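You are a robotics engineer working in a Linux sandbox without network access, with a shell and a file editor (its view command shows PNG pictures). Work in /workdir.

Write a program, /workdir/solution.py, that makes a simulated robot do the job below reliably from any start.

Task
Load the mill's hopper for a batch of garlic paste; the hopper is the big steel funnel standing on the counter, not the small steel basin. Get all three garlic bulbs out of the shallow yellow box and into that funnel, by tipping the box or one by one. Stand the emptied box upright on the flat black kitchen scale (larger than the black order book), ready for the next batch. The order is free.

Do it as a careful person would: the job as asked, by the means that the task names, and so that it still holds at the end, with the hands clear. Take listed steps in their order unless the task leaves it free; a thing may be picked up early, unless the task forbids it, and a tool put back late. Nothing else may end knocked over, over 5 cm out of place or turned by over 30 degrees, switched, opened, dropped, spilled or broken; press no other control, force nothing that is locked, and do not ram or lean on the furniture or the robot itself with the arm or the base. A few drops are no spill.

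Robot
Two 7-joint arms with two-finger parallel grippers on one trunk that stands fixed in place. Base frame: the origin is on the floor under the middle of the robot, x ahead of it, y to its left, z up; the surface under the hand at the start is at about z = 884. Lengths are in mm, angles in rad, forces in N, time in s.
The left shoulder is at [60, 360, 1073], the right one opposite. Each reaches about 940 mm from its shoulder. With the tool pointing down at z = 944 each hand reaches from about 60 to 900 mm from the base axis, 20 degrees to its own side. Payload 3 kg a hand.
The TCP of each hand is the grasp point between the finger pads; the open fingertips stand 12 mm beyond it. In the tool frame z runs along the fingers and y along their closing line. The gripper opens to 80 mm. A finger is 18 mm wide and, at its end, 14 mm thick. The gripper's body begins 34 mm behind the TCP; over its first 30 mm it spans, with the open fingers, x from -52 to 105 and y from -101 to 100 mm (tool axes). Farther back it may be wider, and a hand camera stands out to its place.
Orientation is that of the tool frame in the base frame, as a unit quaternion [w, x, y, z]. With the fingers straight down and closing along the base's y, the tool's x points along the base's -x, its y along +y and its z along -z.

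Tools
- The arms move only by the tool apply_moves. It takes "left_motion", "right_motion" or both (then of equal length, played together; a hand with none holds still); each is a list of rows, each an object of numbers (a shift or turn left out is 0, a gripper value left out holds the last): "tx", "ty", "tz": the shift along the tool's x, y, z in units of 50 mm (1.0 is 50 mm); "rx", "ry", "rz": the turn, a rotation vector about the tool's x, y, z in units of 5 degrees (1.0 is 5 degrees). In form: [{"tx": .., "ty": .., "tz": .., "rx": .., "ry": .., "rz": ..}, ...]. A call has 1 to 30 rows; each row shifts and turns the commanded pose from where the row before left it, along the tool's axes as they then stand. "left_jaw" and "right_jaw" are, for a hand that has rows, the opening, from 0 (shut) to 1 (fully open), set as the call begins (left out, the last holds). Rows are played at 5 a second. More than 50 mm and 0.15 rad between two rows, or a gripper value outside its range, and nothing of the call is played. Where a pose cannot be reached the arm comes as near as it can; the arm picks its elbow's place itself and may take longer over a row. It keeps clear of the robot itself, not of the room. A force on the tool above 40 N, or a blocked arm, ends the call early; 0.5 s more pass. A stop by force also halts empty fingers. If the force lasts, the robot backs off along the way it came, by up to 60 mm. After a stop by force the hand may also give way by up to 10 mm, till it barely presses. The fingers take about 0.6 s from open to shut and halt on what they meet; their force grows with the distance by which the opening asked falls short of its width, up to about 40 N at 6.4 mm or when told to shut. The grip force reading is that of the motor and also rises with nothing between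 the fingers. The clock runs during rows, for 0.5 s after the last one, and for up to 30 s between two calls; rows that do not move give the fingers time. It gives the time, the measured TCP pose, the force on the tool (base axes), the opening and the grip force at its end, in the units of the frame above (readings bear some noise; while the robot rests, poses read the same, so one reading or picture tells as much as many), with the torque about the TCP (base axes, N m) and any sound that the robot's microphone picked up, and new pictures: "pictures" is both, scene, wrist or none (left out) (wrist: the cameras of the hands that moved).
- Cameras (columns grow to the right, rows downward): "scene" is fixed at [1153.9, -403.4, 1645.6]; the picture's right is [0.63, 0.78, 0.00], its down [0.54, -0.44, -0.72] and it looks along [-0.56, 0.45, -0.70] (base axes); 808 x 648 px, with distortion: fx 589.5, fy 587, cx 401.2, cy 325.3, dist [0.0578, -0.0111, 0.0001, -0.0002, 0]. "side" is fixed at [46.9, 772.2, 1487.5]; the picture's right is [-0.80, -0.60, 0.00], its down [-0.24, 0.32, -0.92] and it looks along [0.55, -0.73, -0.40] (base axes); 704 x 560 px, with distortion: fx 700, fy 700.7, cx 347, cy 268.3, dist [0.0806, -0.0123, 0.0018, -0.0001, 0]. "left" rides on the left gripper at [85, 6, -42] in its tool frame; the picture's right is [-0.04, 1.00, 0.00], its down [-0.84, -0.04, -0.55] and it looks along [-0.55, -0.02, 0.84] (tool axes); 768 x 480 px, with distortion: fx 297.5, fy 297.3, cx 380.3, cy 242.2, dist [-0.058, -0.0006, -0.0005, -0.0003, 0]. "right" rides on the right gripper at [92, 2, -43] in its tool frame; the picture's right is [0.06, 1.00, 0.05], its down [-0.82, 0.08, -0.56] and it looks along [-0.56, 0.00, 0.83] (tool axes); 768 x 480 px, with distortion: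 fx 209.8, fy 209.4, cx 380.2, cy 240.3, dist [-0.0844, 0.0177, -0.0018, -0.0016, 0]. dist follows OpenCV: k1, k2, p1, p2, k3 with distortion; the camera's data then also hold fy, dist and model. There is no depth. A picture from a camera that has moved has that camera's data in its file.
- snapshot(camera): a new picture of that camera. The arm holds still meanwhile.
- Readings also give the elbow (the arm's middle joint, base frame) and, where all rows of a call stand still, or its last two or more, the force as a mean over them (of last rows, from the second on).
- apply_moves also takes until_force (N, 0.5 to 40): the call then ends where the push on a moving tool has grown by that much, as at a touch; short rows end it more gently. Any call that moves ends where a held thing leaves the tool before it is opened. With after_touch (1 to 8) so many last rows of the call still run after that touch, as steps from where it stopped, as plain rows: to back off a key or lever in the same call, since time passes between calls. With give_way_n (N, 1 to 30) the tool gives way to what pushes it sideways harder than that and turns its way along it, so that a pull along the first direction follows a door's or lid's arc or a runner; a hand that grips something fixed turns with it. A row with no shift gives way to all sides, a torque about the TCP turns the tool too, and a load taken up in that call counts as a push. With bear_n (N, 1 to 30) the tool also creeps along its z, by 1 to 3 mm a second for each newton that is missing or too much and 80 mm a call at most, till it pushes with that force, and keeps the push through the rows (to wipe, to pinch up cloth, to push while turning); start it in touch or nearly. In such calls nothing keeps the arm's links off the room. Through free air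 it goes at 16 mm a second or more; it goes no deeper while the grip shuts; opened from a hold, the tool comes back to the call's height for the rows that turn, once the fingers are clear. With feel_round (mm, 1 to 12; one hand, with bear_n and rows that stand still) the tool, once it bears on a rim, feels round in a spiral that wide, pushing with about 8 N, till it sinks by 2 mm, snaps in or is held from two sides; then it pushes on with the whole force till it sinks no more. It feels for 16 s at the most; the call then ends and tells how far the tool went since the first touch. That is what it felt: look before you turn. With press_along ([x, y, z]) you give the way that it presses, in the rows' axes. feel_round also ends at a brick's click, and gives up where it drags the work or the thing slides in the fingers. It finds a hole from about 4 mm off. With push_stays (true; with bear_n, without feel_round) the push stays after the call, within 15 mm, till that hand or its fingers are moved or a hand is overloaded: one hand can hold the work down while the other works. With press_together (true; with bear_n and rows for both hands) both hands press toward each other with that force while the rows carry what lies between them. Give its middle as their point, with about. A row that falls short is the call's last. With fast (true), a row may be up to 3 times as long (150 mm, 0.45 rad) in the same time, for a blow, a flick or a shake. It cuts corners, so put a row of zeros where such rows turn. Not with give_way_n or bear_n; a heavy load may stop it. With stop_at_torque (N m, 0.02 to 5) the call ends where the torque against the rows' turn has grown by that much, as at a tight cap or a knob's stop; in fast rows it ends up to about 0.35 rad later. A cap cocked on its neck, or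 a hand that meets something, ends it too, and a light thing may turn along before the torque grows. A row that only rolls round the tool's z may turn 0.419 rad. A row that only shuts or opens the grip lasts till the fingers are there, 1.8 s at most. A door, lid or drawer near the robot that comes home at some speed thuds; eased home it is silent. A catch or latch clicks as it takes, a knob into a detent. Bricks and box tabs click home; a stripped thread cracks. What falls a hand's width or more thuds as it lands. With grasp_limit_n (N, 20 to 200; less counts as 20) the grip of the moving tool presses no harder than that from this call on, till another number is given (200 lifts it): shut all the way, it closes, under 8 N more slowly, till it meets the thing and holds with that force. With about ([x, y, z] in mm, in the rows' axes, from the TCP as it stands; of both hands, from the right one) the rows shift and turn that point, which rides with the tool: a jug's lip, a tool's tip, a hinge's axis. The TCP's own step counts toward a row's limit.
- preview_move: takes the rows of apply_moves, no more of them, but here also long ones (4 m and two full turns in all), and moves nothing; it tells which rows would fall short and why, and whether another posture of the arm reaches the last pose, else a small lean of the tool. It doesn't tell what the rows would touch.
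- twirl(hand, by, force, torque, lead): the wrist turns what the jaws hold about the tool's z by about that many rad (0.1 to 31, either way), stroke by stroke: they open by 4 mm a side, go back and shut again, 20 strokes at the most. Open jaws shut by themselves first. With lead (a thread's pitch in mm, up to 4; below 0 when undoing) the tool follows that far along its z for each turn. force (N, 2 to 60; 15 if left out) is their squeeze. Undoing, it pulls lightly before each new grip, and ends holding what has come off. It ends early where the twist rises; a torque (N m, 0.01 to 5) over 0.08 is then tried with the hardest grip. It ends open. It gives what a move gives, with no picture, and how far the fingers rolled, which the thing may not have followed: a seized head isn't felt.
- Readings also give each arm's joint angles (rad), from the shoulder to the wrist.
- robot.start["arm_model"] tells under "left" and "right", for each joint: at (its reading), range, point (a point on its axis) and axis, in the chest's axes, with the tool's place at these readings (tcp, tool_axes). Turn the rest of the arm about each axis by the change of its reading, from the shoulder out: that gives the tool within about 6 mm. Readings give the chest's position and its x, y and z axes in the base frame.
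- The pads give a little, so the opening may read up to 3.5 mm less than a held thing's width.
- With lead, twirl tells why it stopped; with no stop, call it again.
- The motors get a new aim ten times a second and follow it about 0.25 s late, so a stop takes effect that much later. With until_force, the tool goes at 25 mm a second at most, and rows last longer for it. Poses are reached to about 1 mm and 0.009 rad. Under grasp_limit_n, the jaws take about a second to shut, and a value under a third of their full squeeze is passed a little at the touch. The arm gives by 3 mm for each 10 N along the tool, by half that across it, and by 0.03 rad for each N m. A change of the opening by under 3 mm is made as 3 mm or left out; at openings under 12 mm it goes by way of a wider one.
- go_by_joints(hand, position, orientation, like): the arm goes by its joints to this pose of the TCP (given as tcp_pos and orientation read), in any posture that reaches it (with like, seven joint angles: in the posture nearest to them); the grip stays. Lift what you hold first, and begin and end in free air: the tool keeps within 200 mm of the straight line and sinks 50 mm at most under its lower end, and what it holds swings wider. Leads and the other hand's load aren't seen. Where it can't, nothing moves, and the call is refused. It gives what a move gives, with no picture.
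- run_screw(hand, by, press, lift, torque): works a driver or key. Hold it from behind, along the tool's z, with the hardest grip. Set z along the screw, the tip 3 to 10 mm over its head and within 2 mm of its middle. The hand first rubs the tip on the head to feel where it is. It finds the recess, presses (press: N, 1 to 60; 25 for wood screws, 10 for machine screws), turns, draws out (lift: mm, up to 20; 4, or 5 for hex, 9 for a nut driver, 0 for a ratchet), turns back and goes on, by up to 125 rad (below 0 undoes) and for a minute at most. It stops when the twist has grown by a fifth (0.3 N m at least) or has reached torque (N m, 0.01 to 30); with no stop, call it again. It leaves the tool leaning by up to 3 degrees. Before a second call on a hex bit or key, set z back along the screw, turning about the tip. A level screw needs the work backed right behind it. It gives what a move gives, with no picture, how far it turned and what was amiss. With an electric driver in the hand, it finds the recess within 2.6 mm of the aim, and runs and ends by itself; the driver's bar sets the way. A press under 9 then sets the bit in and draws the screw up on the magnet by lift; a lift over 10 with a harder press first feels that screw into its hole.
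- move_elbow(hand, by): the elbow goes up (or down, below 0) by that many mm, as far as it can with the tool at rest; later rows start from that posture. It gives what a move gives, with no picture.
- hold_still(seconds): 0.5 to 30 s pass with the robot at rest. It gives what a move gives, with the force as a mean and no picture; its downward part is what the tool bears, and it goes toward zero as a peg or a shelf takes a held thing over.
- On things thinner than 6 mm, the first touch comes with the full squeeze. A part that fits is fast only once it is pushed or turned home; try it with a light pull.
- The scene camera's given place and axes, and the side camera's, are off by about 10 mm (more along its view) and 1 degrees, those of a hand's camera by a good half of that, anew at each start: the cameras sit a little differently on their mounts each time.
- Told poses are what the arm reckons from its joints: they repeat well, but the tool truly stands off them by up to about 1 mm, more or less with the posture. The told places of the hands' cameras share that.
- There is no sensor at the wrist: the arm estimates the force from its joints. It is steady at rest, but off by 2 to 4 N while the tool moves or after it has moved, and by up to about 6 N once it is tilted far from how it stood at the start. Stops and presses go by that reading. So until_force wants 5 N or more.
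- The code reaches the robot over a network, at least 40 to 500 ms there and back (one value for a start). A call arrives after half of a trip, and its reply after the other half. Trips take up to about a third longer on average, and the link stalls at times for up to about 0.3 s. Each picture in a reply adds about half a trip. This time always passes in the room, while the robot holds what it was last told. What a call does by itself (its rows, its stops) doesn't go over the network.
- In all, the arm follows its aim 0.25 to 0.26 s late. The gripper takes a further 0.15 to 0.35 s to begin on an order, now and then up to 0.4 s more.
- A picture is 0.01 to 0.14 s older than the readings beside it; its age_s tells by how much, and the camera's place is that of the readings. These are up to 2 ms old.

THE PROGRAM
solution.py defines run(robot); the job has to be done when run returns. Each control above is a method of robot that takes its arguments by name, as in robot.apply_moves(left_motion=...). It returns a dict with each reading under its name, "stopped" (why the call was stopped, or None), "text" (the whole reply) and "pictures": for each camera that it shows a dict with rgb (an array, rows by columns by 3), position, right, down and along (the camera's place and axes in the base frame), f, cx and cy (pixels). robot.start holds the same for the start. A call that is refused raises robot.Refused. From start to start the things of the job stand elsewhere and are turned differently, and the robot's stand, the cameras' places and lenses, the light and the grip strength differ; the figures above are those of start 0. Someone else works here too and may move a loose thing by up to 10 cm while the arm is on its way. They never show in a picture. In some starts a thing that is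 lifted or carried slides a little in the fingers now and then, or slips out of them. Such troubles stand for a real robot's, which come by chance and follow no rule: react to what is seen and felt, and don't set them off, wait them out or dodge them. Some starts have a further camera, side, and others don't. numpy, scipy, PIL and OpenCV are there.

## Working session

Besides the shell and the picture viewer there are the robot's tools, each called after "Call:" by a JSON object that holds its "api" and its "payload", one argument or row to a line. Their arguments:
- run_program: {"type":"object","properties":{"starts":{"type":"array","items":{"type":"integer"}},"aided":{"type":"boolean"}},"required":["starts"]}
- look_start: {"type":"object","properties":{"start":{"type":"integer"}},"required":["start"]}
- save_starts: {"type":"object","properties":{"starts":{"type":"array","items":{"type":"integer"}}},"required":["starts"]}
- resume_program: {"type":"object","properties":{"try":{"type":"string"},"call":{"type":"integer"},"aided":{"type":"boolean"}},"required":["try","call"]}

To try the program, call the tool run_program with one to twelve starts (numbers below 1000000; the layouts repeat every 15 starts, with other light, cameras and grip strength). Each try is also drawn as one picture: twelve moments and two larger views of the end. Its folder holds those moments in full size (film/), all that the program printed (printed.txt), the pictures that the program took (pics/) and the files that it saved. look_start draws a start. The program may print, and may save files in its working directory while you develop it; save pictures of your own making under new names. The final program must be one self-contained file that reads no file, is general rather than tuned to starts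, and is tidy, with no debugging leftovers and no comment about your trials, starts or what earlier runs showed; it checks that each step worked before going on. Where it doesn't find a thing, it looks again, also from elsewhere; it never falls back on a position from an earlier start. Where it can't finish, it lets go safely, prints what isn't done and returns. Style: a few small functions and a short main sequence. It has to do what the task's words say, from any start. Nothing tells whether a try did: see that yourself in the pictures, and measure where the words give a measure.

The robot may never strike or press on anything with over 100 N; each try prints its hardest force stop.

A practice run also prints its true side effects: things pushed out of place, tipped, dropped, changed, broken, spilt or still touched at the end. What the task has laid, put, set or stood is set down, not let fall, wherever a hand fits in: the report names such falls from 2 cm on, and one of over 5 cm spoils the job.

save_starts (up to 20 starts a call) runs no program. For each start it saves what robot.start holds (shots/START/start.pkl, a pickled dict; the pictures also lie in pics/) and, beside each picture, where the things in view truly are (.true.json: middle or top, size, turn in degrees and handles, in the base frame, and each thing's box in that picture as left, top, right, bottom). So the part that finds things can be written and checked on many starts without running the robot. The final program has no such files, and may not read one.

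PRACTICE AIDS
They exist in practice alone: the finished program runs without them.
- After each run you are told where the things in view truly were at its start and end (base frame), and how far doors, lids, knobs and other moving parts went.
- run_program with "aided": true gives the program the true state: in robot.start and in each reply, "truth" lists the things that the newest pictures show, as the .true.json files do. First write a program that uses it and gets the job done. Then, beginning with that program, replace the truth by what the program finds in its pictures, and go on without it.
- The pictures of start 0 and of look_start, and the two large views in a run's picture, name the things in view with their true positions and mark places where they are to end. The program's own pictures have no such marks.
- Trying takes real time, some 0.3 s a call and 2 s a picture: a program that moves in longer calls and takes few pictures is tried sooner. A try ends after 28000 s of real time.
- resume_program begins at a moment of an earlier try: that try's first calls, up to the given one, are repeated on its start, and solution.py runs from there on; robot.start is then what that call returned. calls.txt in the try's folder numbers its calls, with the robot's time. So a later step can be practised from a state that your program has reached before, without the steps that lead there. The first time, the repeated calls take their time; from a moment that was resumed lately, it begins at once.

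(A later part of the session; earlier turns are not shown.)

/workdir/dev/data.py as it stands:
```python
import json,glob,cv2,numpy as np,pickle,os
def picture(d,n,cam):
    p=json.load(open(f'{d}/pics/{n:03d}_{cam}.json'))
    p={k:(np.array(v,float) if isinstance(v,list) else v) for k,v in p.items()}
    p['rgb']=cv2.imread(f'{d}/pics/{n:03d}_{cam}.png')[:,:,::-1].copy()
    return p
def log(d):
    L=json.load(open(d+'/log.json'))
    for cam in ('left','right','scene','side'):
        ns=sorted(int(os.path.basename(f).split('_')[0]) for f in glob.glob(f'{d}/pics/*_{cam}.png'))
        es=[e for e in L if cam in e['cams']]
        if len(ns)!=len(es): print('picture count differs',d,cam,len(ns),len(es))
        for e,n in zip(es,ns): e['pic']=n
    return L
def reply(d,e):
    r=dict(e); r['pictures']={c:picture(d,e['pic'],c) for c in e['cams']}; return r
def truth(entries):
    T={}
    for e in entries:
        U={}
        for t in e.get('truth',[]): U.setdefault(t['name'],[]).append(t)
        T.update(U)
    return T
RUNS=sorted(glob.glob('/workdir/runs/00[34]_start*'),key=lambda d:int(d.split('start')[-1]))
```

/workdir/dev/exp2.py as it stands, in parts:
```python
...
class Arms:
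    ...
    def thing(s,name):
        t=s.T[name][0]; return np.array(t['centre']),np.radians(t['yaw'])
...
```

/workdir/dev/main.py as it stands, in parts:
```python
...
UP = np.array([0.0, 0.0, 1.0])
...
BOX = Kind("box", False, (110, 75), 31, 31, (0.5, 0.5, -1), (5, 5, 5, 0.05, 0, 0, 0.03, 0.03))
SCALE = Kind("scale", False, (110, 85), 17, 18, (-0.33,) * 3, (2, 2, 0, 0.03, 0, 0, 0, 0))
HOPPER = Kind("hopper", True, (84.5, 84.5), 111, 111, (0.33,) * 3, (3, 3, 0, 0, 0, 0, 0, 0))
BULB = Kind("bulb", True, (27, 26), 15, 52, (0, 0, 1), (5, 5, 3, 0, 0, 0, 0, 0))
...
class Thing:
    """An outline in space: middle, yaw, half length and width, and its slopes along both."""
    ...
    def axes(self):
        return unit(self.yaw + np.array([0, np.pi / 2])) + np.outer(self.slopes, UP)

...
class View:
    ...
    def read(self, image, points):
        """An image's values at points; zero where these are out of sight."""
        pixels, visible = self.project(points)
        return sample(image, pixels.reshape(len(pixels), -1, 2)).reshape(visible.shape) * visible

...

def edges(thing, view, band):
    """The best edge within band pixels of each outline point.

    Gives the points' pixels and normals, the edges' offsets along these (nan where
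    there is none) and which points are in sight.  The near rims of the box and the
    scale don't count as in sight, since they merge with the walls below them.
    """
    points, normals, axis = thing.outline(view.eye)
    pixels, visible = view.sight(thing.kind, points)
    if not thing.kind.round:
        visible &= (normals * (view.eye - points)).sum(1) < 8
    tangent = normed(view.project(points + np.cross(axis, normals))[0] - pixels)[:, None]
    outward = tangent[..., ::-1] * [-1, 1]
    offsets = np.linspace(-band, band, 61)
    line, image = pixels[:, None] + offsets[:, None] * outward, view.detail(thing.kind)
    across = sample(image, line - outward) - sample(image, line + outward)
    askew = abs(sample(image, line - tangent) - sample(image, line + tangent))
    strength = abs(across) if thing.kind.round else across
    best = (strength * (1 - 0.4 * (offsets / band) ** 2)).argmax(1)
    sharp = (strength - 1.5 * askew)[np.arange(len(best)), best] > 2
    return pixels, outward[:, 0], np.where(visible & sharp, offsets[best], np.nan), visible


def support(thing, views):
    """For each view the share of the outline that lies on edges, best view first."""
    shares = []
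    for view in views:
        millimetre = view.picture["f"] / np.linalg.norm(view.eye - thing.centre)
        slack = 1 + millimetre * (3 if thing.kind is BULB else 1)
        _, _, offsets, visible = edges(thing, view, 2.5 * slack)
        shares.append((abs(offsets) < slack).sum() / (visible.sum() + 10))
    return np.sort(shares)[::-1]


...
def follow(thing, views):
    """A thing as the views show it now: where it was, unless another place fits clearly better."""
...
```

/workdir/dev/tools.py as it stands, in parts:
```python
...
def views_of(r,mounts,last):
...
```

Call:
{"api": "run_program", "payload": {
  "starts": [1,2,4,5,6,7,8,9,10,11,12,13],
  "aided": true
}}

```text
start 1: the program ran to its end; ended at 186 s after 125 calls; force stops 0; side effects: none; picture: runs/008_start1/film.png
truly, at the start (base frame, mm): garlic bulb middle [774.0, -183.0, 914.0], turned -76.0 degrees; mill hopper middle [734.0, 168.0, 940.0], turned -101.0 degrees; garlic bulb middle [739.0, -48.0, 914.0], turned -76.0 degrees; garlic bulb middle [756.0, -116.0, 914.0], turned -76.0 degrees; yellow food box middle [756.0, -116.0, 899.0], turned 14.0 degrees; kitchen scale middle [501.0, -70.0, 893.0], turned -30.0 degrees; ballpoint pen middle [533.0, 148.0, 889.0], turned -14.0 degrees; ballpoint pen middle [522.0, 351.0, 889.0], turned 0.0 degrees; ballpoint pen middle [534.0, 395.0, 889.0], turned 5.0 degrees; kitchen scale tare button middle [507.0, -172.0, 903.0], slid to -0.0 (shut 0.0, open 2.0); dish cloth middle [465.0, -401.0, 902.0], its own corners [[364.0, -352.0, 885.0], [434.0, -399.0, 885.0], [505.0, -394.0, 885.0], [481.0, -311.0, 885.0]], 27% lying open; order book cover middle [567.0, 461.0, 893.0], turned to -0.0 degrees (shut 0.0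, open 170.0); order book middle [567.0, 461.0, 888.0], turned -87.0 degrees; tissue box middle [397.0, 471.0, 928.0], turned -88.0 degrees
truly, at the end (base frame, mm): garlic bulb middle [711.0, 192.0, 953.0], turned -3.0 degrees; mill hopper middle [734.0, 168.0, 940.0], turned -101.0 degrees; garlic bulb middle [759.0, 158.0, 938.0], turned -29.0 degrees; yellow food box middle [508.0, -58.0, 917.0], turned 60.0 degrees; kitchen scale middle [501.0, -70.0, 893.0], turned -30.0 degrees; tissue box middle [397.0, 471.0, 928.0], turned -88.0 degrees; dish cloth middle [371.0, -575.0, 901.0], its own corners [[386.0, -474.0, 894.0], [401.0, -592.0, 885.0], [327.0, -684.0, 885.0], [316.0, -472.0, 885.0]], 34% lying open; tissue box middle [413.0, 607.0, 928.0], turned -89.0 degrees; dish cloth middle [465.0, -401.0, 902.0], its own corners [[364.0, -352.0, 885.0], [434.0, -399.0, 885.0], [505.0, -394.0, 885.0], [481.0, -311.0, 885.0]], 27% lying open; ballpoint pen middle [534.0, 395.0, 889.0], turned 5.0 degrees; ballpoint pen middle [522.0, 351.0, 889.0], turned 0.0 degrees; payment notice middle [344.0, 750.0, 932.0], turned -90.0 degrees; order book cover middle [567.0, 461.0, 893.0], turned to -0.0 degrees (shut 0.0, open 170.0); order book middle [567.0, 461.0, 888.0], turned -87.0 degrees; kitchen scale tare button middle [507.0, -172.0, 903.0], slid to -0.0 (shut 0.0, open 2.0); mug middle [680.0, -434.0, 940.0], turned -145.0 degrees
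truly, parts that move: kitchen scale tare button slides from 0 (shut) to 2 (open) mm: -0 at the start, -0 to -0 on the way, -0 at the end; order book cover turns from 0 (shut) to 170 (open) degrees: -0 at the start, -0 to -0 on the way, -0 at the end
Done.

start 2: the program ran to its end; ended at 253 s after 127 calls; force stops 0; side effects: none; picture: runs/008_start2/film.png
truly, at the start (base frame, mm): garlic bulb middle [793.0, -58.0, 912.0], turned -78.0 degrees; mill hopper middle [678.0, 366.0, 938.0], turned 172.0 degrees; garlic bulb middle [765.0, 79.0, 912.0], turned -78.0 degrees; garlic bulb middle [779.0, 10.0, 912.0], turned -78.0 degrees; yellow food box middle [779.0, 10.0, 898.0], turned 12.0 degrees; kitchen scale middle [409.0, -77.0, 891.0], turned 56.0 degrees; kitchen scale tare button middle [511.0, -80.0, 901.0], slid to -0.0 (shut 0.0, open 2.0); dish cloth middle [507.0, -319.0, 900.0], its own corners [[400.0, -283.0, 883.0], [475.0, -320.0, 883.0], [545.0, -306.0, 883.0], [511.0, -228.0, 883.0]], 27% lying open; ballpoint pen middle [510.0, 217.0, 887.0], turned 28.0 degrees; mug middle [705.0, -351.0, 938.0], turned -110.0 degrees; ballpoint pen middle [467.0, 434.0, 887.0], turned 7.0 degrees; ballpoint pen middle [473.0, 480.0, 887.0], turned 12.0 degrees; order book cover middle [497.0, 549.0, 891.0], turned to -0.0 degrees (shut 0.0, open 170.0); order book middle [497.0, 549.0, 886.0], turned -80.0 degrees; dish cloth middle [436.0, -503.0, 899.0], its own corners [[437.0, -402.0, 893.0], [468.0, -517.0, 883.0], [406.0, -618.0, 883.0], [367.0, -408.0, 883.0]], 34% lying open
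truly, at the end (base frame, mm): garlic bulb middle [670.0, 366.0, 912.0], turned -143.0 degrees; mill hopper middle [678.0, 366.0, 938.0], turned 172.0 degrees; garlic bulb middle [644.0, 378.0, 949.0], turned -133.0 degrees; garlic bulb middle [707.0, 366.0, 937.0], turned -116.0 degrees; yellow food box middle [400.0, -71.0, 916.0], turned -34.0 degrees; kitchen scale middle [409.0, -77.0, 891.0], turned 56.0 degrees; tissue box middle [327.0, 537.0, 926.0], turned -81.0 degrees; dish cloth middle [436.0, -503.0, 899.0], its own corners [[437.0, -402.0, 893.0], [468.0, -517.0, 883.0], [406.0, -618.0, 883.0], [367.0, -408.0, 883.0]], 34% lying open; ballpoint pen middle [467.0, 434.0, 887.0], turned 7.0 degrees; ballpoint pen middle [473.0, 480.0, 887.0], turned 12.0 degrees; order book cover middle [497.0, 549.0, 891.0], turned to -0.0 degrees (shut 0.0, open 170.0); order book middle [497.0, 549.0, 886.0], turned -80.0 degrees; dish cloth middle [507.0, -319.0, 900.0], its own corners [[400.0, -283.0, 883.0], [475.0, -320.0, 883.0], [545.0, -306.0, 883.0], [511.0, -228.0, 883.0]], 27% lying open; ballpoint pen middle [510.0, 217.0, 887.0], turned 28.0 degrees
truly, parts that move: kitchen scale tare button slides from 0 (shut) to 2 (open) mm: -0 at the start, -0 to -0 on the way, -0 at the end; order book cover turns from 0 (shut) to 170 (open) degrees: -0 at the start, -0 to -0 on the way, -0 at the end; top counter drawer slides from 0 (shut) to 460 (open) mm: 0 at the start, 0 to 0 on the way, 0 at the end
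Done.

start 4: the program ran to its end; ended at 217 s after 126 calls; force stops 0; side effects: none; picture: runs/008_start4/film.png
truly, at the start (base frame, mm): garlic bulb middle [774.0, -159.0, 909.0], turned -82.0 degrees; mill hopper middle [745.0, 324.0, 935.0], turned -91.0 degrees; garlic bulb middle [754.0, -20.0, 909.0], turned -82.0 degrees; garlic bulb middle [764.0, -89.0, 909.0], turned -82.0 degrees; yellow food box middle [764.0, -89.0, 895.0], turned 8.0 degrees; kitchen scale middle [463.0, -68.0, 889.0], turned -3.0 degrees; ballpoint pen middle [572.0, 130.0, 885.0], turned -84.0 degrees; ballpoint pen middle [515.0, 370.0, 885.0], turned 1.0 degrees; ballpoint pen middle [527.0, 415.0, 885.0], turned 6.0 degrees; kitchen scale tare button middle [513.0, -157.0, 899.0], slid to -0.0 (shut 0.0, open 2.0); order book cover middle [558.0, 481.0, 888.0], turned to -0.0 degrees (shut 0.0, open 170.0); order book middle [558.0, 481.0, 884.0], turned -86.0 degrees
truly, at the end (base frame, mm): garlic bulb middle [769.0, 324.0, 935.0], turned -3.0 degrees; mill hopper middle [745.0, 324.0, 935.0], turned -91.0 degrees; garlic bulb middle [736.0, 323.0, 909.0], turned -6.0 degrees; garlic bulb middle [714.0, 322.0, 959.0], turned -6.0 degrees; yellow food box middle [464.0, -56.0, 913.0], turned 87.0 degrees; kitchen scale middle [463.0, -68.0, 889.0], turned -3.0 degrees; tissue box middle [388.0, 488.0, 924.0], turned -87.0 degrees; dish cloth middle [380.0, -558.0, 897.0], its own corners [[393.0, -457.0, 890.0], [410.0, -575.0, 880.0], [338.0, -668.0, 880.0], [323.0, -456.0, 880.0]], 34% lying open; tissue box middle [402.0, 625.0, 924.0], turned -88.0 degrees; dish cloth middle [471.0, -382.0, 898.0], its own corners [[369.0, -335.0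, 880.0], [439.0, -381.0, 880.0], [511.0, -374.0, 880.0], [485.0, -293.0, 880.0]], 27% lying open; ballpoint pen middle [527.0, 415.0, 885.0], turned 6.0 degrees; ballpoint pen middle [515.0, 370.0, 885.0], turned 1.0 degrees; order book cover middle [558.0, 481.0, 888.0], turned to -0.0 degrees (shut 0.0, open 170.0); order book middle [558.0, 481.0, 884.0], turned -86.0 degrees; payment notice middle [330.0, 766.0, 928.0], turned -89.0 degrees; kitchen scale tare button middle [513.0, -157.0, 899.0], slid to -0.0 (shut 0.0, open 2.0)
truly, parts that move: kitchen scale tare button slides from 0 (shut) to 2 (open) mm: -0 at the start, -0 to -0 on the way, -0 at the end; order book cover turns from 0 (shut) to 170 (open) degrees: -0 at the start, -0 to -0 on the way, -0 at the end
Done.

start 5: the program ran to its end; ended at 183 s after 120 calls; force stops 0; side effects: none; picture: runs/008_start5/film.png
truly, at the start (base frame, mm): garlic bulb middle [807.0, -267.0, 907.0], turned -88.0 degrees; mill hopper middle [773.0, 82.0, 933.0], turned -88.0 degrees; garlic bulb middle [801.0, -127.0, 907.0], turned -88.0 degrees; garlic bulb middle [804.0, -197.0, 907.0], turned -88.0 degrees; yellow food box middle [804.0, -197.0, 893.0], turned 2.0 degrees; kitchen scale middle [480.0, -214.0, 886.0], turned 64.0 degrees; ballpoint pen middle [601.0, 27.0, 882.0], turned -16.0 degrees; dish cloth middle [474.0, -461.0, 896.0], its own corners [[377.0, -405.0, 878.0], [443.0, -457.0, 878.0], [514.0, -457.0, 878.0], [496.0, -373.0, 878.0]], 27% lying open; kitchen scale tare button middle [581.0, -203.0, 896.0], slid to -0.0 (shut 0.0, open 2.0); ballpoint pen middle [586.0, 284.0, 882.0], turned -5.0 degrees
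truly, at the end (base frame, mm): garlic bulb middle [766.0, 85.0, 907.0], turned -140.0 degrees; mill hopper middle [773.0, 82.0, 933.0], turned -88.0 degrees; garlic bulb middle [740.0, 78.0, 944.0], turned -104.0 degrees; garlic bulb middle [801.0, 78.0, 933.0], turned -94.0 degrees; yellow food box middle [469.0, -210.0, 911.0], turned -26.0 degrees; kitchen scale middle [480.0, -214.0, 886.0], turned 64.0 degrees; tissue box middle [469.0, 413.0, 921.0], turned -93.0 degrees; dish cloth middle [368.0, -628.0, 895.0], its own corners [[389.0, -529.0, 888.0], [397.0, -647.0, 878.0], [316.0, -734.0, 878.0], [320.0, -521.0, 878.0]], 34% lying open; dish cloth middle [474.0, -461.0, 896.0], its own corners [[377.0, -405.0, 878.0], [443.0, -457.0, 878.0], [514.0, -457.0, 878.0], [496.0, -373.0, 878.0]], 27% lying open; tissue box middle [495.0, 548.0, 921.0], turned -94.0 degrees; payment notice middle [436.0, 695.0, 926.0], turned -95.0 degrees; ballpoint pen middle [601.0, 328.0, 882.0], turned 0.0 degrees; ballpoint pen middle [586.0, 284.0, 882.0], turned -5.0 degrees; order book cover middle [638.0, 391.0, 886.0], turned to -0.0 degrees (shut 0.0, open 170.0); order book middle [638.0, 391.0, 881.0], turned -92.0 degrees
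truly, parts that move: kitchen scale tare button slides from 0 (shut) to 2 (open) mm: -0 at the start, -0 to -0 on the way, -0 at the end; order book cover turns from 0 (shut) to 170 (open) degrees: -0 at the start, -0 to -0 on the way, -0 at the end
Done.

start 6: the program ran to its end; ended at 256 s after 167 calls; force stops 0; side effects: none; picture: runs/008_start6/film.png
truly, at the start (base frame, mm): garlic bulb middle [812.0, -221.0, 902.0], turned -108.0 degrees; mill hopper middle [788.0, 87.0, 928.0], turned -84.0 degrees; garlic bulb middle [855.0, -88.0, 902.0], turned -108.0 degrees; garlic bulb middle [834.0, -154.0, 902.0], turned -108.0 degrees; yellow food box middle [834.0, -154.0, 888.0], turned -18.0 degrees; kitchen scale middle [500.0, -135.0, 881.0], turned -78.0 degrees; ballpoint pen middle [564.0, 301.0, 877.0], turned 1.0 degrees; ballpoint pen middle [654.0, 63.0, 877.0], turned -51.0 degrees; ballpoint pen middle [575.0, 346.0, 877.0], turned 6.0 degrees; kitchen scale tare button middle [428.0, -207.0, 892.0], slid to -0.0 (shut 0.0, open 2.0); order book cover middle [605.0, 412.0, 881.0], turned to -0.0 degrees (shut 0.0, open 170.0); order book middle [605.0, 412.0, 876.0], turned -86.0 degrees; tissue box middle [435.0, 417.0, 916.0], turned -87.0 degrees
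truly, at the end (base frame, mm): garlic bulb middle [781.0, 90.0, 902.0], turned -17.0 degrees; mill hopper middle [788.0, 87.0, 928.0], turned -84.0 degrees; garlic bulb middle [814.0, 83.0, 927.0], turned -16.0 degrees; garlic bulb middle [754.0, 87.0, 945.0], turned -81.0 degrees; yellow food box middle [498.0, -181.0, 906.0], turned 16.0 degrees; kitchen scale middle [485.0, -183.0, 881.0], turned -74.0 degrees; tissue box middle [435.0, 417.0, 916.0], turned -87.0 degrees; tissue box middle [447.0, 554.0, 916.0], turned -88.0 degrees; dish cloth middle [444.0, -629.0, 890.0], its own corners [[455.0, -528.0, 883.0], [474.0, -645.0, 873.0], [403.0, -740.0, 873.0], [385.0, -528.0, 873.0]], 34% lying open; payment notice middle [373.0, 694.0, 921.0], turned -89.0 degrees; dish cloth middle [532.0, -452.0, 891.0], its own corners [[429.0, -406.0, 873.0], [500.0, -451.0, 873.0], [571.0, -443.0, 873.0], [544.0, -362.0, 873.0]], 27% lying open; kitchen scale tare button middle [417.0, -259.0, 892.0], slid to -0.0 (shut 0.0, open 2.0); ballpoint pen middle [575.0, 346.0, 877.0], turned 6.0 degrees; order book cover middle [605.0, 412.0, 881.0], turned to -0.0 degrees (shut 0.0, open 170.0); order book middle [605.0, 412.0, 876.0], turned -86.0 degrees; ballpoint pen middle [564.0, 301.0, 877.0], turned 1.0 degrees
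truly, parts that move: kitchen scale tare button slides from 0 (shut) to 2 (open) mm: -0 at the start, -0 to -0 on the way, -0 at the end; order book cover turns from 0 (shut) to 170 (open) degrees: -0 at the start, -0 to -0 on the way, -0 at the end
Trouble: stopped in row 9 (right hand): the held thing left the tool; the commanded pose is now the measured one
Done.

start 7: the program ran to its end; ended at 185 s after 125 calls; force stops 0; side effects: none; picture: runs/008_start7/film.png
truly, at the start (base frame, mm): garlic bulb middle [827.0, -118.0, 906.0], turned -96.0 degrees; mill hopper middle [758.0, 223.0, 932.0], turned -74.0 degrees; garlic bulb middle [841.0, 22.0, 906.0], turned -96.0 degrees; garlic bulb middle [834.0, -48.0, 906.0], turned -96.0 degrees; yellow food box middle [834.0, -48.0, 892.0], turned -6.0 degrees; kitchen scale middle [518.0, -95.0, 885.0], turned -86.0 degrees; kitchen scale tare button middle [437.0, -156.0, 895.0], slid to -0.0 (shut 0.0, open 2.0); ballpoint pen middle [564.0, 149.0, 881.0], turned -57.0 degrees
truly, at the end (base frame, mm): mill hopper middle [758.0, 223.0, 932.0], turned -74.0 degrees; garlic bulb middle [725.0, 224.0, 950.0], turned -31.0 degrees; garlic bulb middle [785.0, 220.0, 933.0], turned -83.0 degrees; yellow food box middle [533.0, -92.0, 910.0], turned 4.0 degrees; kitchen scale middle [518.0, -95.0, 885.0], turned -86.0 degrees; tissue box middle [380.0, 485.0, 920.0], turned -80.0 degrees; tissue box middle [375.0, 622.0, 920.0], turned -81.0 degrees; dish cloth middle [511.0, -552.0, 893.0], its own corners [[510.0, -451.0, 887.0], [544.0, -565.0, 877.0], [484.0, -667.0, 877.0], [441.0, -459.0, 877.0]], 34% lying open; ballpoint pen middle [527.0, 431.0, 881.0], turned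 13.0 degrees; ballpoint pen middle [522.0, 385.0, 881.0], turned 8.0 degrees; order book cover middle [549.0, 501.0, 885.0], turned to -0.0 degrees (shut 0.0, open 170.0); payment notice middle [285.0, 753.0, 925.0], turned -82.0 degrees; order book middle [549.0, 501.0, 880.0], turned -79.0 degrees; dish cloth middle [578.0, -366.0, 894.0], its own corners [[470.0, -333.0, 877.0], [546.0, -369.0, 877.0], [616.0, -353.0, 877.0], [580.0, -275.0, 877.0]], 27% lying open; kitchen scale tare button middle [437.0, -156.0, 895.0], slid to -0.0 (shut 0.0, open 2.0)
truly, parts that move: kitchen scale tare button slides from 0 (shut) to 2 (open) mm: -0 at the start, -0 to -0 on the way, -0 at the end; order book cover turns from 0 (shut) to 170 (open) degrees: -0 at the start, -0 to -0 on the way, -0 at the end
Done.

start 8: the program ran to its end; ended at 216 s after 125 calls; force stops 0; side effects: none; picture: runs/008_start8/film.png
truly, at the start (base frame, mm): garlic bulb middle [796.0, -172.0, 905.0], turned -99.0 degrees; mill hopper middle [767.0, 172.0, 931.0], turned -101.0 degrees; garlic bulb middle [818.0, -34.0, 905.0], turned -99.0 degrees; garlic bulb middle [807.0, -103.0, 905.0], turned -99.0 degrees; yellow food box middle [807.0, -103.0, 890.0], turned -9.0 degrees; kitchen scale middle [541.0, -169.0, 884.0], turned -77.0 degrees; kitchen scale tare button middle [470.0, -242.0, 894.0], slid to -0.0 (shut 0.0, open 2.0); dish cloth middle [494.0, -394.0, 893.0], its own corners [[393.0, -345.0, 876.0], [462.0, -392.0, 876.0], [534.0, -387.0, 876.0], [510.0, -305.0, 876.0]], 27% lying open; ballpoint pen middle [584.0, 104.0, 880.0], turned -36.0 degrees; mug middle [728.0, -434.0, 931.0], turned -52.0 degrees; ballpoint pen middle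 [557.0, 357.0, 880.0], turned -1.0 degrees
truly, at the end (base frame, mm): garlic bulb middle [759.0, 175.0, 905.0], turned -9.0 degrees; mill hopper middle [767.0, 172.0, 931.0], turned -101.0 degrees; garlic bulb middle [790.0, 159.0, 929.0], turned -36.0 degrees; garlic bulb middle [742.0, 195.0, 944.0], turned -103.0 degrees; yellow food box middle [553.0, -168.0, 908.0], turned 12.0 degrees; kitchen scale middle [541.0, -169.0, 884.0], turned -77.0 degrees; tissue box middle [432.0, 477.0, 919.0], turned -89.0 degrees; dish cloth middle [399.0, -568.0, 892.0], its own corners [[414.0, -467.0, 885.0], [429.0, -585.0, 876.0], [354.0, -677.0, 876.0], [344.0, -465.0, 876.0]], 34% lying open; tissue box middle [449.0, 614.0, 919.0], turned -90.0 degrees; dish cloth middle [494.0, -394.0, 893.0], its own corners [[392.0, -342.0, 881.0], [462.0, -392.0, 876.0], [534.0, -387.0, 877.0], [536.0, -297.0, 876.0]], 27% lying open; kitchen scale tare button middle [470.0, -242.0, 894.0], slid to -0.0 (shut 0.0, open 2.0); payment notice middle [381.0, 757.0, 923.0], turned -91.0 degrees; ballpoint pen middle [569.0, 401.0, 880.0], turned 4.0 degrees; ballpoint pen middle [557.0, 357.0, 880.0], turned -1.0 degrees; order book cover middle [602.0, 466.0, 884.0], turned to -0.0 degrees (shut 0.0, open 170.0); order book middle [602.0, 466.0, 879.0], turned -88.0 degrees
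truly, parts that move: kitchen scale tare button slides from 0 (shut) to 2 (open) mm: -0 at the start, -0 to -0 on the way, -0 at the end; order book cover turns from 0 (shut) to 170 (open) degrees: -0 at the start, -0 to -0 on the way, -0 at the end
Done.

start 9: the program ran to its end; ended at 253 s after 125 calls; force stops 0; side effects: none; picture: runs/008_start9/film.png
truly, at the start (base frame, mm): garlic bulb middle [840.0, -212.0, 916.0], turned -79.0 degrees; mill hopper middle [785.0, 125.0, 942.0], turned -90.0 degrees; garlic bulb middle [813.0, -75.0, 916.0], turned -79.0 degrees; garlic bulb middle [827.0, -143.0, 916.0], turned -79.0 degrees; yellow food box middle [827.0, -143.0, 902.0], turned 11.0 degrees; kitchen scale middle [498.0, -216.0, 896.0], turned -85.0 degrees; kitchen scale tare button middle [417.0, -279.0, 906.0], slid to -0.0 (shut 0.0, open 2.0); ballpoint pen middle [594.0, 323.0, 892.0], turned -3.0 degrees; dish cloth middle [505.0, -426.0, 905.0], its own corners [[406.0, -372.0, 887.0], [473.0, -422.0, 887.0], [545.0, -420.0, 887.0], [524.0, -337.0, 887.0]], 27% lying open; ballpoint pen middle [608.0, 367.0, 892.0], turned 2.0 degrees; ballpoint pen middle [618.0, 55.0, 892.0], turned -45.0 degrees; order book cover middle [643.0, 431.0, 895.0], turned to -0.0 degrees (shut 0.0, open 170.0); order book middle [643.0, 431.0, 891.0], turned -90.0 degrees; tissue box middle [474.0, 448.0, 931.0], turned -91.0 degrees
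truly, at the end (base frame, mm): garlic bulb middle [756.0, 136.0, 963.0], turned -41.0 degrees; mill hopper middle [785.0, 125.0, 942.0], turned -90.0 degrees; garlic bulb middle [811.0, 116.0, 945.0], turned -66.0 degrees; yellow food box middle [511.0, -215.0, 920.0], turned 5.0 degrees; kitchen scale middle [498.0, -216.0, 896.0], turned -85.0 degrees; tissue box middle [474.0, 448.0, 931.0], turned -91.0 degrees; dish cloth middle [403.0, -595.0, 904.0], its own corners [[422.0, -496.0, 897.0], [433.0, -614.0, 887.0], [355.0, -703.0, 887.0], [352.0, -490.0, 887.0]], 34% lying open; tissue box middle [496.0, 584.0, 931.0], turned -92.0 degrees; dish cloth middle [505.0, -426.0, 903.0], its own corners [[405.0, -371.0, 887.0], [473.0, -422.0, 887.0], [545.0, -420.0, 887.0], [525.0, -336.0, 887.0]], 27% lying open; kitchen scale tare button middle [417.0, -279.0, 906.0], slid to -0.0 (shut 0.0, open 2.0); payment notice middle [433.0, 729.0, 935.0], turned -93.0 degrees; ballpoint pen middle [608.0, 367.0, 892.0], turned 2.0 degrees; ballpoint pen middle [594.0, 323.0, 892.0], turned -3.0 degrees; order book cover middle [643.0, 431.0, 895.0], turned to -0.0 degrees (shut 0.0, open 170.0); order book middle [643.0, 431.0, 891.0], turned -90.0 degrees
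truly, parts that move: kitchen scale tare button slides from 0 (shut) to 2 (open) mm: -0 at the start, -0 to -0 on the way, -0 at the end; order book cover turns from 0 (shut) to 170 (open) degrees: -0 at the start, -0 to -0 on the way, -0 at the end
Done.

start 10: the program ran to its end; ended at 216 s after 125 calls; force stops 0; side effects: none; picture: runs/008_start10/film.png
truly, at the start (base frame, mm): garlic bulb middle [845.0, -167.0, 905.0], turned -78.0 degrees; mill hopper middle [787.0, 166.0, 931.0], turned -78.0 degrees; garlic bulb middle [815.0, -30.0, 905.0], turned -78.0 degrees; garlic bulb middle [830.0, -98.0, 905.0], turned -78.0 degrees; yellow food box middle [830.0, -98.0, 891.0], turned 12.0 degrees; kitchen scale middle [495.0, -134.0, 884.0], turned 136.0 degrees; ballpoint pen middle [670.0, 140.0, 880.0], turned -88.0 degrees; kitchen scale tare button middle [516.0, -34.0, 894.0], slid to -0.0 (shut 0.0, open 2.0); ballpoint pen middle [541.0, 334.0, 880.0], turned 5.0 degrees; ballpoint pen middle [548.0, 380.0, 880.0], turned 10.0 degrees; order book cover middle [575.0, 447.0, 884.0], turned to -0.0 degrees (shut 0.0, open 170.0); dish cloth middle [554.0, -420.0, 893.0], its own corners [[449.0, -380.0, 876.0], [522.0, -420.0, 876.0], [593.0, -409.0, 876.0], [561.0, -329.0, 876.0]], 27% lying open; order book middle [575.0, 447.0, 879.0], turned -82.0 degrees
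truly, at the end (base frame, mm): garlic bulb middle [755.0, 168.0, 938.0], turned -46.0 degrees; mill hopper middle [787.0, 166.0, 931.0], turned -78.0 degrees; garlic bulb middle [789.0, 167.0, 905.0], turned -32.0 degrees; garlic bulb middle [816.0, 161.0, 937.0], turned -54.0 degrees; yellow food box middle [487.0, -143.0, 909.0], turned 45.0 degrees; kitchen scale middle [495.0, -134.0, 884.0], turned 136.0 degrees; tissue box middle [405.0, 442.0, 919.0], turned -83.0 degrees; tissue box middle [408.0, 579.0, 919.0], turned -84.0 degrees; dish cloth middle [477.0, -602.0, 892.0], its own corners [[482.0, -500.0, 886.0], [508.0, -616.0, 876.0], [443.0, -715.0, 876.0], [412.0, -505.0, 876.0]], 34% lying open; payment notice middle [326.0, 715.0, 924.0], turned -85.0 degrees; dish cloth middle [554.0, -420.0, 893.0], its own corners [[449.0, -380.0, 876.0], [522.0, -420.0, 876.0], [593.0, -409.0, 876.0], [561.0, -329.0, 876.0]], 27% lying open; ballpoint pen middle [548.0, 380.0, 880.0], turned 10.0 degrees; order book cover middle [575.0, 447.0, 884.0], turned to -0.0 degrees (shut 0.0, open 170.0); order book middle [575.0, 447.0, 879.0], turned -82.0 degrees; ballpoint pen middle [541.0, 334.0, 880.0], turned 5.0 degrees
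truly, parts that move: kitchen scale tare button slides from 0 (shut) to 2 (open) mm: -0 at the start, -0 to -0 on the way, -0 at the end; order book cover turns from 0 (shut) to 170 (open) degrees: -0 at the start, -0 to -0 on the way, -0 at the end
Done.

start 11: the program ran to its end; ended at 193 s after 121 calls; force stops 0; side effects: none; picture: runs/008_start11/film.png
truly, at the start (base frame, mm): garlic bulb middle [478.0, 148.0, 917.0], turned 84.0 degrees; mill hopper middle [515.0, -150.0, 943.0], turned 91.0 degrees; garlic bulb middle [465.0, 8.0, 917.0], turned 84.0 degrees; garlic bulb middle [472.0, 78.0, 917.0], turned 84.0 degrees; yellow food box middle [472.0, 78.0, 903.0], turned 174.0 degrees; kitchen scale middle [770.0, 134.0, 896.0], turned -11.0 degrees; ballpoint pen middle [684.0, -100.0, 892.0], turned 124.0 degrees
truly, at the end (base frame, mm): mill hopper middle [515.0, -150.0, 943.0], turned 91.0 degrees; garlic bulb middle [497.0, -124.0, 953.0], turned 112.0 degrees; garlic bulb middle [525.0, -178.0, 943.0], turned 120.0 degrees; yellow food box middle [772.0, 145.0, 921.0], turned -101.0 degrees; kitchen scale middle [770.0, 134.0, 896.0], turned -11.0 degrees; mug middle [427.0, 477.0, 944.0], turned 112.0 degrees; steel basin middle [599.0, -676.0, 918.0], turned 94.0 degrees
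truly, parts that move: kitchen scale tare button slides from 0 (shut) to 2 (open) mm: -0 at the start, -0 to -0 on the way, -0 at the end; order book cover turns from 0 (shut) to 170 (open) degrees: -0 at the start, -0 to -0 on the way, -0 at the end; top counter drawer slides from 0 (shut) to 460 (open) mm: 0 at the start, 0 to 0 on the way, 0 at the end
Done.

start 12: the program ran to its end; ended at 186 s after 125 calls; force stops 0; side effects: none; picture: runs/008_start12/film.png
truly, at the start (base frame, mm): garlic bulb middle [739.0, -68.0, 906.0], turned -97.0 degrees; mill hopper middle [669.0, 290.0, 932.0], turned -90.0 degrees; garlic bulb middle [756.0, 71.0, 906.0], turned -97.0 degrees; garlic bulb middle [747.0, 1.0, 906.0], turned -97.0 degrees; yellow food box middle [747.0, 1.0, 892.0], turned -7.0 degrees; kitchen scale middle [473.0, -50.0, 885.0], turned 50.0 degrees; ballpoint pen middle [497.0, 235.0, 881.0], turned 25.0 degrees; ballpoint pen middle [436.0, 438.0, 881.0], turned 7.0 degrees; kitchen scale tare button middle [574.0, -63.0, 895.0], slid to -0.0 (shut 0.0, open 2.0); ballpoint pen middle [442.0, 483.0, 881.0], turned 12.0 degrees; dish cloth middle [481.0, -315.0, 894.0], its own corners [[374.0, -280.0, 877.0], [449.0, -317.0, 877.0], [520.0, -302.0, 877.0], [484.0, -224.0, 877.0]], 27% lying open
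truly, at the end (base frame, mm): garlic bulb middle [639.0, 293.0, 951.0], turned -164.0 degrees; mill hopper middle [669.0, 290.0, 932.0], turned -90.0 degrees; garlic bulb middle [660.0, 292.0, 906.0], turned 170.0 degrees; garlic bulb middle [699.0, 283.0, 930.0], turned -121.0 degrees; yellow food box middle [466.0, -44.0, 910.0], turned -39.0 degrees; kitchen scale middle [473.0, -50.0, 885.0], turned 50.0 degrees; tissue box middle [296.0, 539.0, 920.0], turned -81.0 degrees; dish cloth middle [412.0, -500.0, 893.0], its own corners [[412.0, -398.0, 887.0], [444.0, -513.0, 877.0], [383.0, -615.0, 877.0], [343.0, -406.0, 877.0]], 34% lying open; ballpoint pen middle [436.0, 438.0, 881.0], turned 7.0 degrees; ballpoint pen middle [442.0, 483.0, 881.0], turned 12.0 degrees; tissue box middle [293.0, 677.0, 920.0], turned -82.0 degrees; order book cover middle [465.0, 552.0, 885.0], turned to -0.0 degrees (shut 0.0, open 170.0); order book middle [465.0, 552.0, 880.0], turned -80.0 degrees; dish cloth middle [481.0, -315.0, 894.0], its own corners [[374.0, -280.0, 877.0], [449.0, -317.0, 877.0], [520.0, -302.0, 877.0], [484.0, -224.0, 877.0]], 27% lying open; ballpoint pen middle [497.0, 235.0, 881.0], turned 25.0 degrees; payment notice middle [205.0, 809.0, 925.0], turned -83.0 degrees
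truly, parts that move: kitchen scale tare button slides from 0 (shut) to 2 (open) mm: -0 at the start, -0 to -0 on the way, -0 at the end; order book cover turns from 0 (shut) to 170 (open) degrees: -0 at the start, -0 to -0 on the way, -0 at the end; top counter drawer slides from 0 (shut) to 460 (open) mm: 0 at the start, 0 to 0 on the way, 0 at the end
Done.

start 13: the program ran to its end; ended at 178 s after 120 calls; force stops 0; side effects: none; picture: runs/008_start13/film.png
truly, at the start (base frame, mm): garlic bulb middle [812.0, -199.0, 917.0], turned -73.0 degrees; mill hopper middle [734.0, 129.0, 943.0], turned -108.0 degrees; garlic bulb middle [772.0, -65.0, 917.0], turned -73.0 degrees; garlic bulb middle [792.0, -132.0, 917.0], turned -73.0 degrees; yellow food box middle [792.0, -132.0, 903.0], turned 17.0 degrees; kitchen scale middle [408.0, -138.0, 896.0], turned -6.0 degrees; ballpoint pen middle [571.0, 69.0, 892.0], turned -20.0 degrees; dish cloth middle [501.0, -437.0, 906.0], its own corners [[397.0, -394.0, 888.0], [469.0, -437.0, 888.0], [540.0, -428.0, 888.0], [511.0, -347.0, 888.0]], 27% lying open; mug middle [718.0, -509.0, 944.0], turned -78.0 degrees; ballpoint pen middle [516.0, 316.0, 892.0], turned 3.0 degrees; kitchen scale tare button middle [454.0, -230.0, 907.0], slid to -0.0 (shut 0.0, open 2.0); ballpoint pen middle [525.0, 361.0, 892.0], turned 8.0 degrees; order book cover middle [554.0, 428.0, 896.0], turned to -0.0 degrees (shut 0.0, open 170.0); order book middle [554.0, 428.0, 891.0], turned -84.0 degrees
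truly, at the end (base frame, mm): garlic bulb middle [727.0, 126.0, 917.0], turned -123.0 degrees; mill hopper middle [734.0, 129.0, 943.0], turned -108.0 degrees; garlic bulb middle [761.0, 139.0, 943.0], turned -107.0 degrees; garlic bulb middle [712.0, 104.0, 952.0], turned -57.0 degrees; yellow food box middle [409.0, -124.0, 921.0], turned 84.0 degrees; kitchen scale middle [408.0, -138.0, 896.0], turned -6.0 degrees; tissue box middle [384.0, 429.0, 931.0], turned -85.0 degrees; tissue box middle [392.0, 566.0, 931.0], turned -86.0 degrees; dish cloth middle [417.0, -616.0, 905.0], its own corners [[425.0, -515.0, 898.0], [448.0, -632.0, 888.0], [379.0, -728.0, 888.0], [355.0, -517.0, 888.0]], 34% lying open; dish cloth middle [501.0, -437.0, 906.0], its own corners [[397.0, -394.0, 888.0], [469.0, -437.0, 888.0], [540.0, -428.0, 888.0], [511.0, -347.0, 888.0]], 27% lying open; payment notice middle [315.0, 705.0, 936.0], turned -87.0 degrees; ballpoint pen middle [525.0, 361.0, 892.0], turned 8.0 degrees; order book cover middle [554.0, 428.0, 896.0], turned to -0.0 degrees (shut 0.0, open 170.0); kitchen scale tare button middle [454.0, -230.0, 907.0], slid to -0.0 (shut 0.0, open 2.0); order book middle [554.0, 428.0, 891.0], turned -84.0 degrees; ballpoint pen middle [516.0, 316.0, 892.0], turned 3.0 degrees
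truly, parts that move: kitchen scale tare button slides from 0 (shut) to 2 (open) mm: -0 at the start, -0 to -0 on the way, -0 at the end; order book cover turns from 0 (shut) to 170 (open) degrees: -0 at the start, -0 to -0 on the way, -0 at the end; top counter drawer slides from 0 (shut) to 460 (open) mm: 0 at the start, 0 to 0 on the way, 0 at the end
Done.
```

```bash
cd /workdir/dev && python - <<'E'
from tools import *
d='../runs/008_start6'; L=log(d)
for e in L[28:48]+L[70:72]+L[84:96]:
    T={t['name']:t for t in e.get('truth',[])}
    s=T.get('kitchen scale'); b=T.get('yellow food box')
    print(e['n'],e['where'][-4:-1][0 if e['call']=='snapshot' else 1],e['cams'],e.get('time_s'),e.get('right_tcp_pos'),e.get('right_contact_force'),e.get('right_opening'),'| S',s and (s['centre'],s['yaw']),'B',b and (b['centre'],b['foot_top_z'],b['tilt']),(e['stopped'] or '')[:60])
E
```

```text
28 travel [] 65.3 [766.1, -133.5, 1061.0] [-1.3, -0.2, 0.1] 30.5 | S ([500.0, -135.0, 881.0], -78.0) B ([834.0, -154.0, 888.0], [872.0, 903.0], 0) 
29 work ['right'] None None None None | S ([500.0, -135.0, 881.0], -78.0) B ([834.0, -154.0, 888.0], [872.0, 903.0], 0) 
30 work ['scene'] None None None None | S ([500.0, -135.0, 881.0], -78.0) B ([834.0, -154.0, 888.0], [872.0, 903.0], 0) 
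31 work ['side'] None None None None | S ([500.0, -135.0, 881.0], -78.0) B ([834.0, -154.0, 888.0], [872.0, 903.0], 0) 
32 approach [] 68.0 [763.6, -130.9, 965.5] [-1.1, 1.2, 0.1] 30.5 | S ([500.0, -135.0, 881.0], -78.0) B ([834.0, -154.0, 888.0], [872.0, 903.0], 0) 
33 work ['right'] None None None None | S ([500.0, -135.0, 881.0], -78.0) B ([834.0, -154.0, 888.0], [872.0, 903.0], 0) 
34 work ['scene'] None None None None | S ([500.0, -135.0, 881.0], -78.0) B ([834.0, -154.0, 888.0], [872.0, 903.0], 0) 
35 work ['side'] None None None None | S ([500.0, -135.0, 881.0], -78.0) B ([834.0, -154.0, 888.0], [872.0, 903.0], 0) 
36 approach [] 70.2 [764.6, -130.4, 934.3] [-0.5, 0.8, 1.5] 30.5 | S ([500.0, -135.0, 881.0], -78.0) B ([834.0, -154.0, 888.0], [872.0, 903.0], 0) 
37 approach [] 72.8 [764.6, -130.6, 899.2] [-0.7, -0.1, -1.0] 30.5 | S ([500.0, -135.0, 881.0], -78.0) B ([834.0, -154.0, 888.0], [872.0, 903.0], 0) 
38 place_box [] 75.0 [764.6, -130.6, 899.3] [-0.6, -0.6, -0.8] 2.7 | S ([500.0, -135.0, 881.0], -78.0) B ([834.0, -154.0, 888.0], [872.0, 904.0], 0) 
39 travel [] 77.3 [627.9, -137.7, 942.6] [0.2, -0.4, -0.3] 0.0 | S ([497.0, -146.0, 882.0], -78.0) B ([733.0, -147.0, 888.0], [872.0, 903.0], 0) stopped in row 9 (right hand): the held thing left the tool;
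40 put_back [] 78.9 [628.0, -138.0, 942.6] [1.2, 0.3, 0.3] 25.1 | S ([485.0, -183.0, 881.0], -74.0) B ([733.0, -147.0, 888.0], [872.0, 903.0], 0) 
41 release [] 79.9 [627.7, -137.9, 967.5] [-0.3, 1.6, -1.2] 25.1 | S ([485.0, -183.0, 881.0], -74.0) B ([733.0, -147.0, 888.0], [872.0, 903.0], 0) 
42 travel [] 81.5 [628.1, -137.6, 1062.9] [-0.4, 0.0, -0.4] 25.1 | S ([485.0, -183.0, 881.0], -74.0) B ([733.0, -147.0, 888.0], [872.0, 903.0], 0) 
43 travel [] 84.9 [289.8, -469.5, 1107.4] [0.0, 1.5, 0.1] 25.1 | S ([485.0, -183.0, 881.0], -74.0) B ([733.0, -147.0, 888.0], [872.0, 903.0], 0) 
44 travel [] 87.9 [290.1, -469.5, 1107.6] [-0.1, 0.6, 1.5] 25.1 | S ([485.0, -183.0, 881.0], -74.0) B ([733.0, -147.0, 888.0], [872.0, 903.0], 0) 
45 run ['left'] None None None None | S ([485.0, -183.0, 881.0], -74.0) B ([733.0, -147.0, 888.0], [872.0, 903.0], 0) 
46 travel [] 90.3 [290.0, -469.6, 1107.5] [-1.3, 0.2, 1.1] 25.1 | S ([485.0, -183.0, 881.0], -74.0) B ([733.0, -147.0, 888.0], [872.0, 903.0], 0) 
47 run ['left'] None None None None | S ([485.0, -183.0, 881.0], -74.0) B ([733.0, -147.0, 888.0], [872.0, 903.0], 0) 
70 travel [] 132.8 [660.8, -133.5, 1063.1] [-0.8, -0.6, 0.4] 30.0 | S ([485.0, -183.0, 881.0], -74.0) B ([733.0, -147.0, 888.0], [872.0, 903.0], 0) 
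71 work ['right'] None None None None | S ([485.0, -183.0, 881.0], -74.0) B ([733.0, -147.0, 888.0], [872.0, 903.0], 0) 
84 run ['side'] None None None None | S ([485.0, -183.0, 881.0], -74.0) B ([498.0, -182.0, 921.0], [901.0, 940.0], 2) 
85 place_box [] 149.5 [426.4, -199.4, 923.9] [-1.2, 0.1, -1.1] 2.4 | S ([485.0, -183.0, 881.0], -74.0) B ([497.0, -181.0, 906.0], [890.0, 922.0], 0) stopped in row 7 (right hand): the force on the tool changed
86 place_box [] 151.3 [426.4, -199.3, 923.9] [-1.4, 0.0, -0.1] 24.6 | S ([485.0, -183.0, 881.0], -74.0) B ([497.0, -181.0, 906.0], [890.0, 921.0], 0) 
87 release [] 152.3 [426.6, -200.2, 948.9] [-0.9, 1.5, 0.5] 24.6 | S ([485.0, -183.0, 881.0], -74.0) B ([497.0, -181.0, 906.0], [890.0, 921.0], 0) 
88 travel [] 153.9 [425.9, -200.2, 1062.7] [-1.5, -1.1, 0.0] 24.6 | S ([485.0, -183.0, 881.0], -74.0) B ([497.0, -181.0, 906.0], [890.0, 921.0], 0) 
89 travel [] 155.4 [494.5, -169.6, 1062.4] [-0.2, 0.5, 0.4] 24.6 | S ([485.0, -183.0, 881.0], -74.0) B ([497.0, -181.0, 906.0], [890.0, 921.0], 0) 
90 work ['right'] None None None None | S ([485.0, -183.0, 881.0], -74.0) B ([497.0, -181.0, 906.0], [890.0, 921.0], 0) 
91 work ['scene'] None None None None | S ([485.0, -183.0, 881.0], -74.0) B ([497.0, -181.0, 906.0], [890.0, 921.0], 0) 
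92 work ['side'] None None None None | S ([485.0, -183.0, 881.0], -74.0) B ([497.0, -181.0, 906.0], [890.0, 921.0], 0) 
93 travel [] 160.4 [290.0, -468.9, 1109.2] [-0.7, 0.7, 0.3] 24.6 | S ([485.0, -183.0, 881.0], -74.0) B ([497.0, -181.0, 906.0], [890.0, 921.0], 0) 
94 travel [] 165.2 [289.6, -469.4, 1108.9] [-0.4, -0.1, -1.3] 24.6 | S ([485.0, -183.0, 881.0], -74.0) B ([497.0, -181.0, 906.0], [890.0, 921.0], 0) 
95 work ['left'] None None None None | S ([485.0, -183.0, 881.0], -74.0) B ([497.0, -181.0, 906.0], [890.0, 921.0], 0) 
```

```bash
cd /workdir/dev && cat >> tools.py <<'E'
def belief(e):
    b=e['belief']; mk=lambda k,v:Thing(k,v[:3],v[3],v[4:6],v[6:])
    return {k:np.array(v) for k,v in b['mounts'].items()},mk(BOX,b['box']),mk(SCALE,b['scale']),mk(HOPPER,b['hopper']),[mk(BULB,v) for v in b['bulbs']]
def views_at(d,L,idx,mounts):
    last={}; out=[]
    for i,e in enumerate(L[:max(idx)+1]):
        if i in idx: out+=views_of(reply(d,e),mounts,last)
        else: last.update({k:v for k,v in e.items() if k.startswith(('left_','right_'))})
    return out
def follows(d,L,kind):
    for f in json.load(open(d+'/follow.json')):
        if f['kind']==kind:
            n=f['n']; span=30 if f['where']=='<genexpr>' or f['where']=='survey' else 3
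            yield f,[i for i in range(n-span+1,n+1) if L[i]['cams'] and (span==3 or 'survey' in L[i]['where'])]
E
cat > t14.py <<'E'
from tools import *
import main
def mk(r,h,inset):
    def outline(self,eye=None):
        turns = 1j ** np.arange(4)[:, None]
        core = (turns * (1 + 1j * np.r_[np.linspace(-1, 1, 9), 1, 1, 1])).ravel().view(float).reshape(-1,2)
        n = (turns * np.exp(1j * np.pi / 8 * np.r_[np.zeros(9), 1, 2, 3])).ravel().view(float).reshape(-1,2)
        ax=self.axes(); p=self.centre+(core*(self.half-r)+r*n)@ax; N=n@ax
        near=(N*(eye-p)).sum(1)>0; mk.near=near
        return p-near[:,None]*(UP*h+N*inset),N,UP
    return outline
src=open('main.py').read(); a=src.index('def edges'); b=src.index('def support')
exec(src[a:b].replace("    if not thing.kind.round:\n        visible &= (normals * (view.eye - points)).sum(1) < 8\n",""))
data=[]
for d in sorted(glob.glob('../runs/008*'))[::2]:
    L=log(d); mounts,box,scale,hop,_=belief(L[28]); data.append((scale,views_at(d,L,range(28),mounts)))
corner=np.tile(np.arange(12)>=9,4)
for r,h in ((10,5),(15,9),(18,12),(21,15),(24,17),(28,20)):
    Thing.outline=mk(r,h,0); C=[];N=[];F=[]
    for s,V in data:
        for v in V:
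            mm=v.picture['f']/np.linalg.norm(v.eye-s.centre); _,_,o,vis=edges(s,v,6); o=o/(1+mm)
            C+=list(o[vis&corner&~mk.near]); N+=list(o[vis&~corner&mk.near]); F+=list(o[vis&~corner&~mk.near])
    print(r,h,*[f'{np.mean(np.abs(x)<1):.2f} med {np.nanmedian(x):.2f} |' for x in (C,N,F)])
E
python t14.py
```

```text
10 5 0.24 med -1.35 | 0.41 med 0.00 | 0.83 med -0.11 |
15 9 0.77 med -0.69 | 0.53 med -0.12 | 0.92 med 0.00 |
18 12 0.92 med -0.30 | 0.51 med -0.26 | 0.92 med 0.00 |
21 15 0.94 med 0.00 | 0.48 med -0.58 | 0.92 med 0.00 |
24 17 0.87 med 0.34 | 0.43 med -0.81 | 0.91 med 0.00 |
28 20 0.69 med 0.63 | 0.32 med -1.25 | 0.92 med 0.00 |
```

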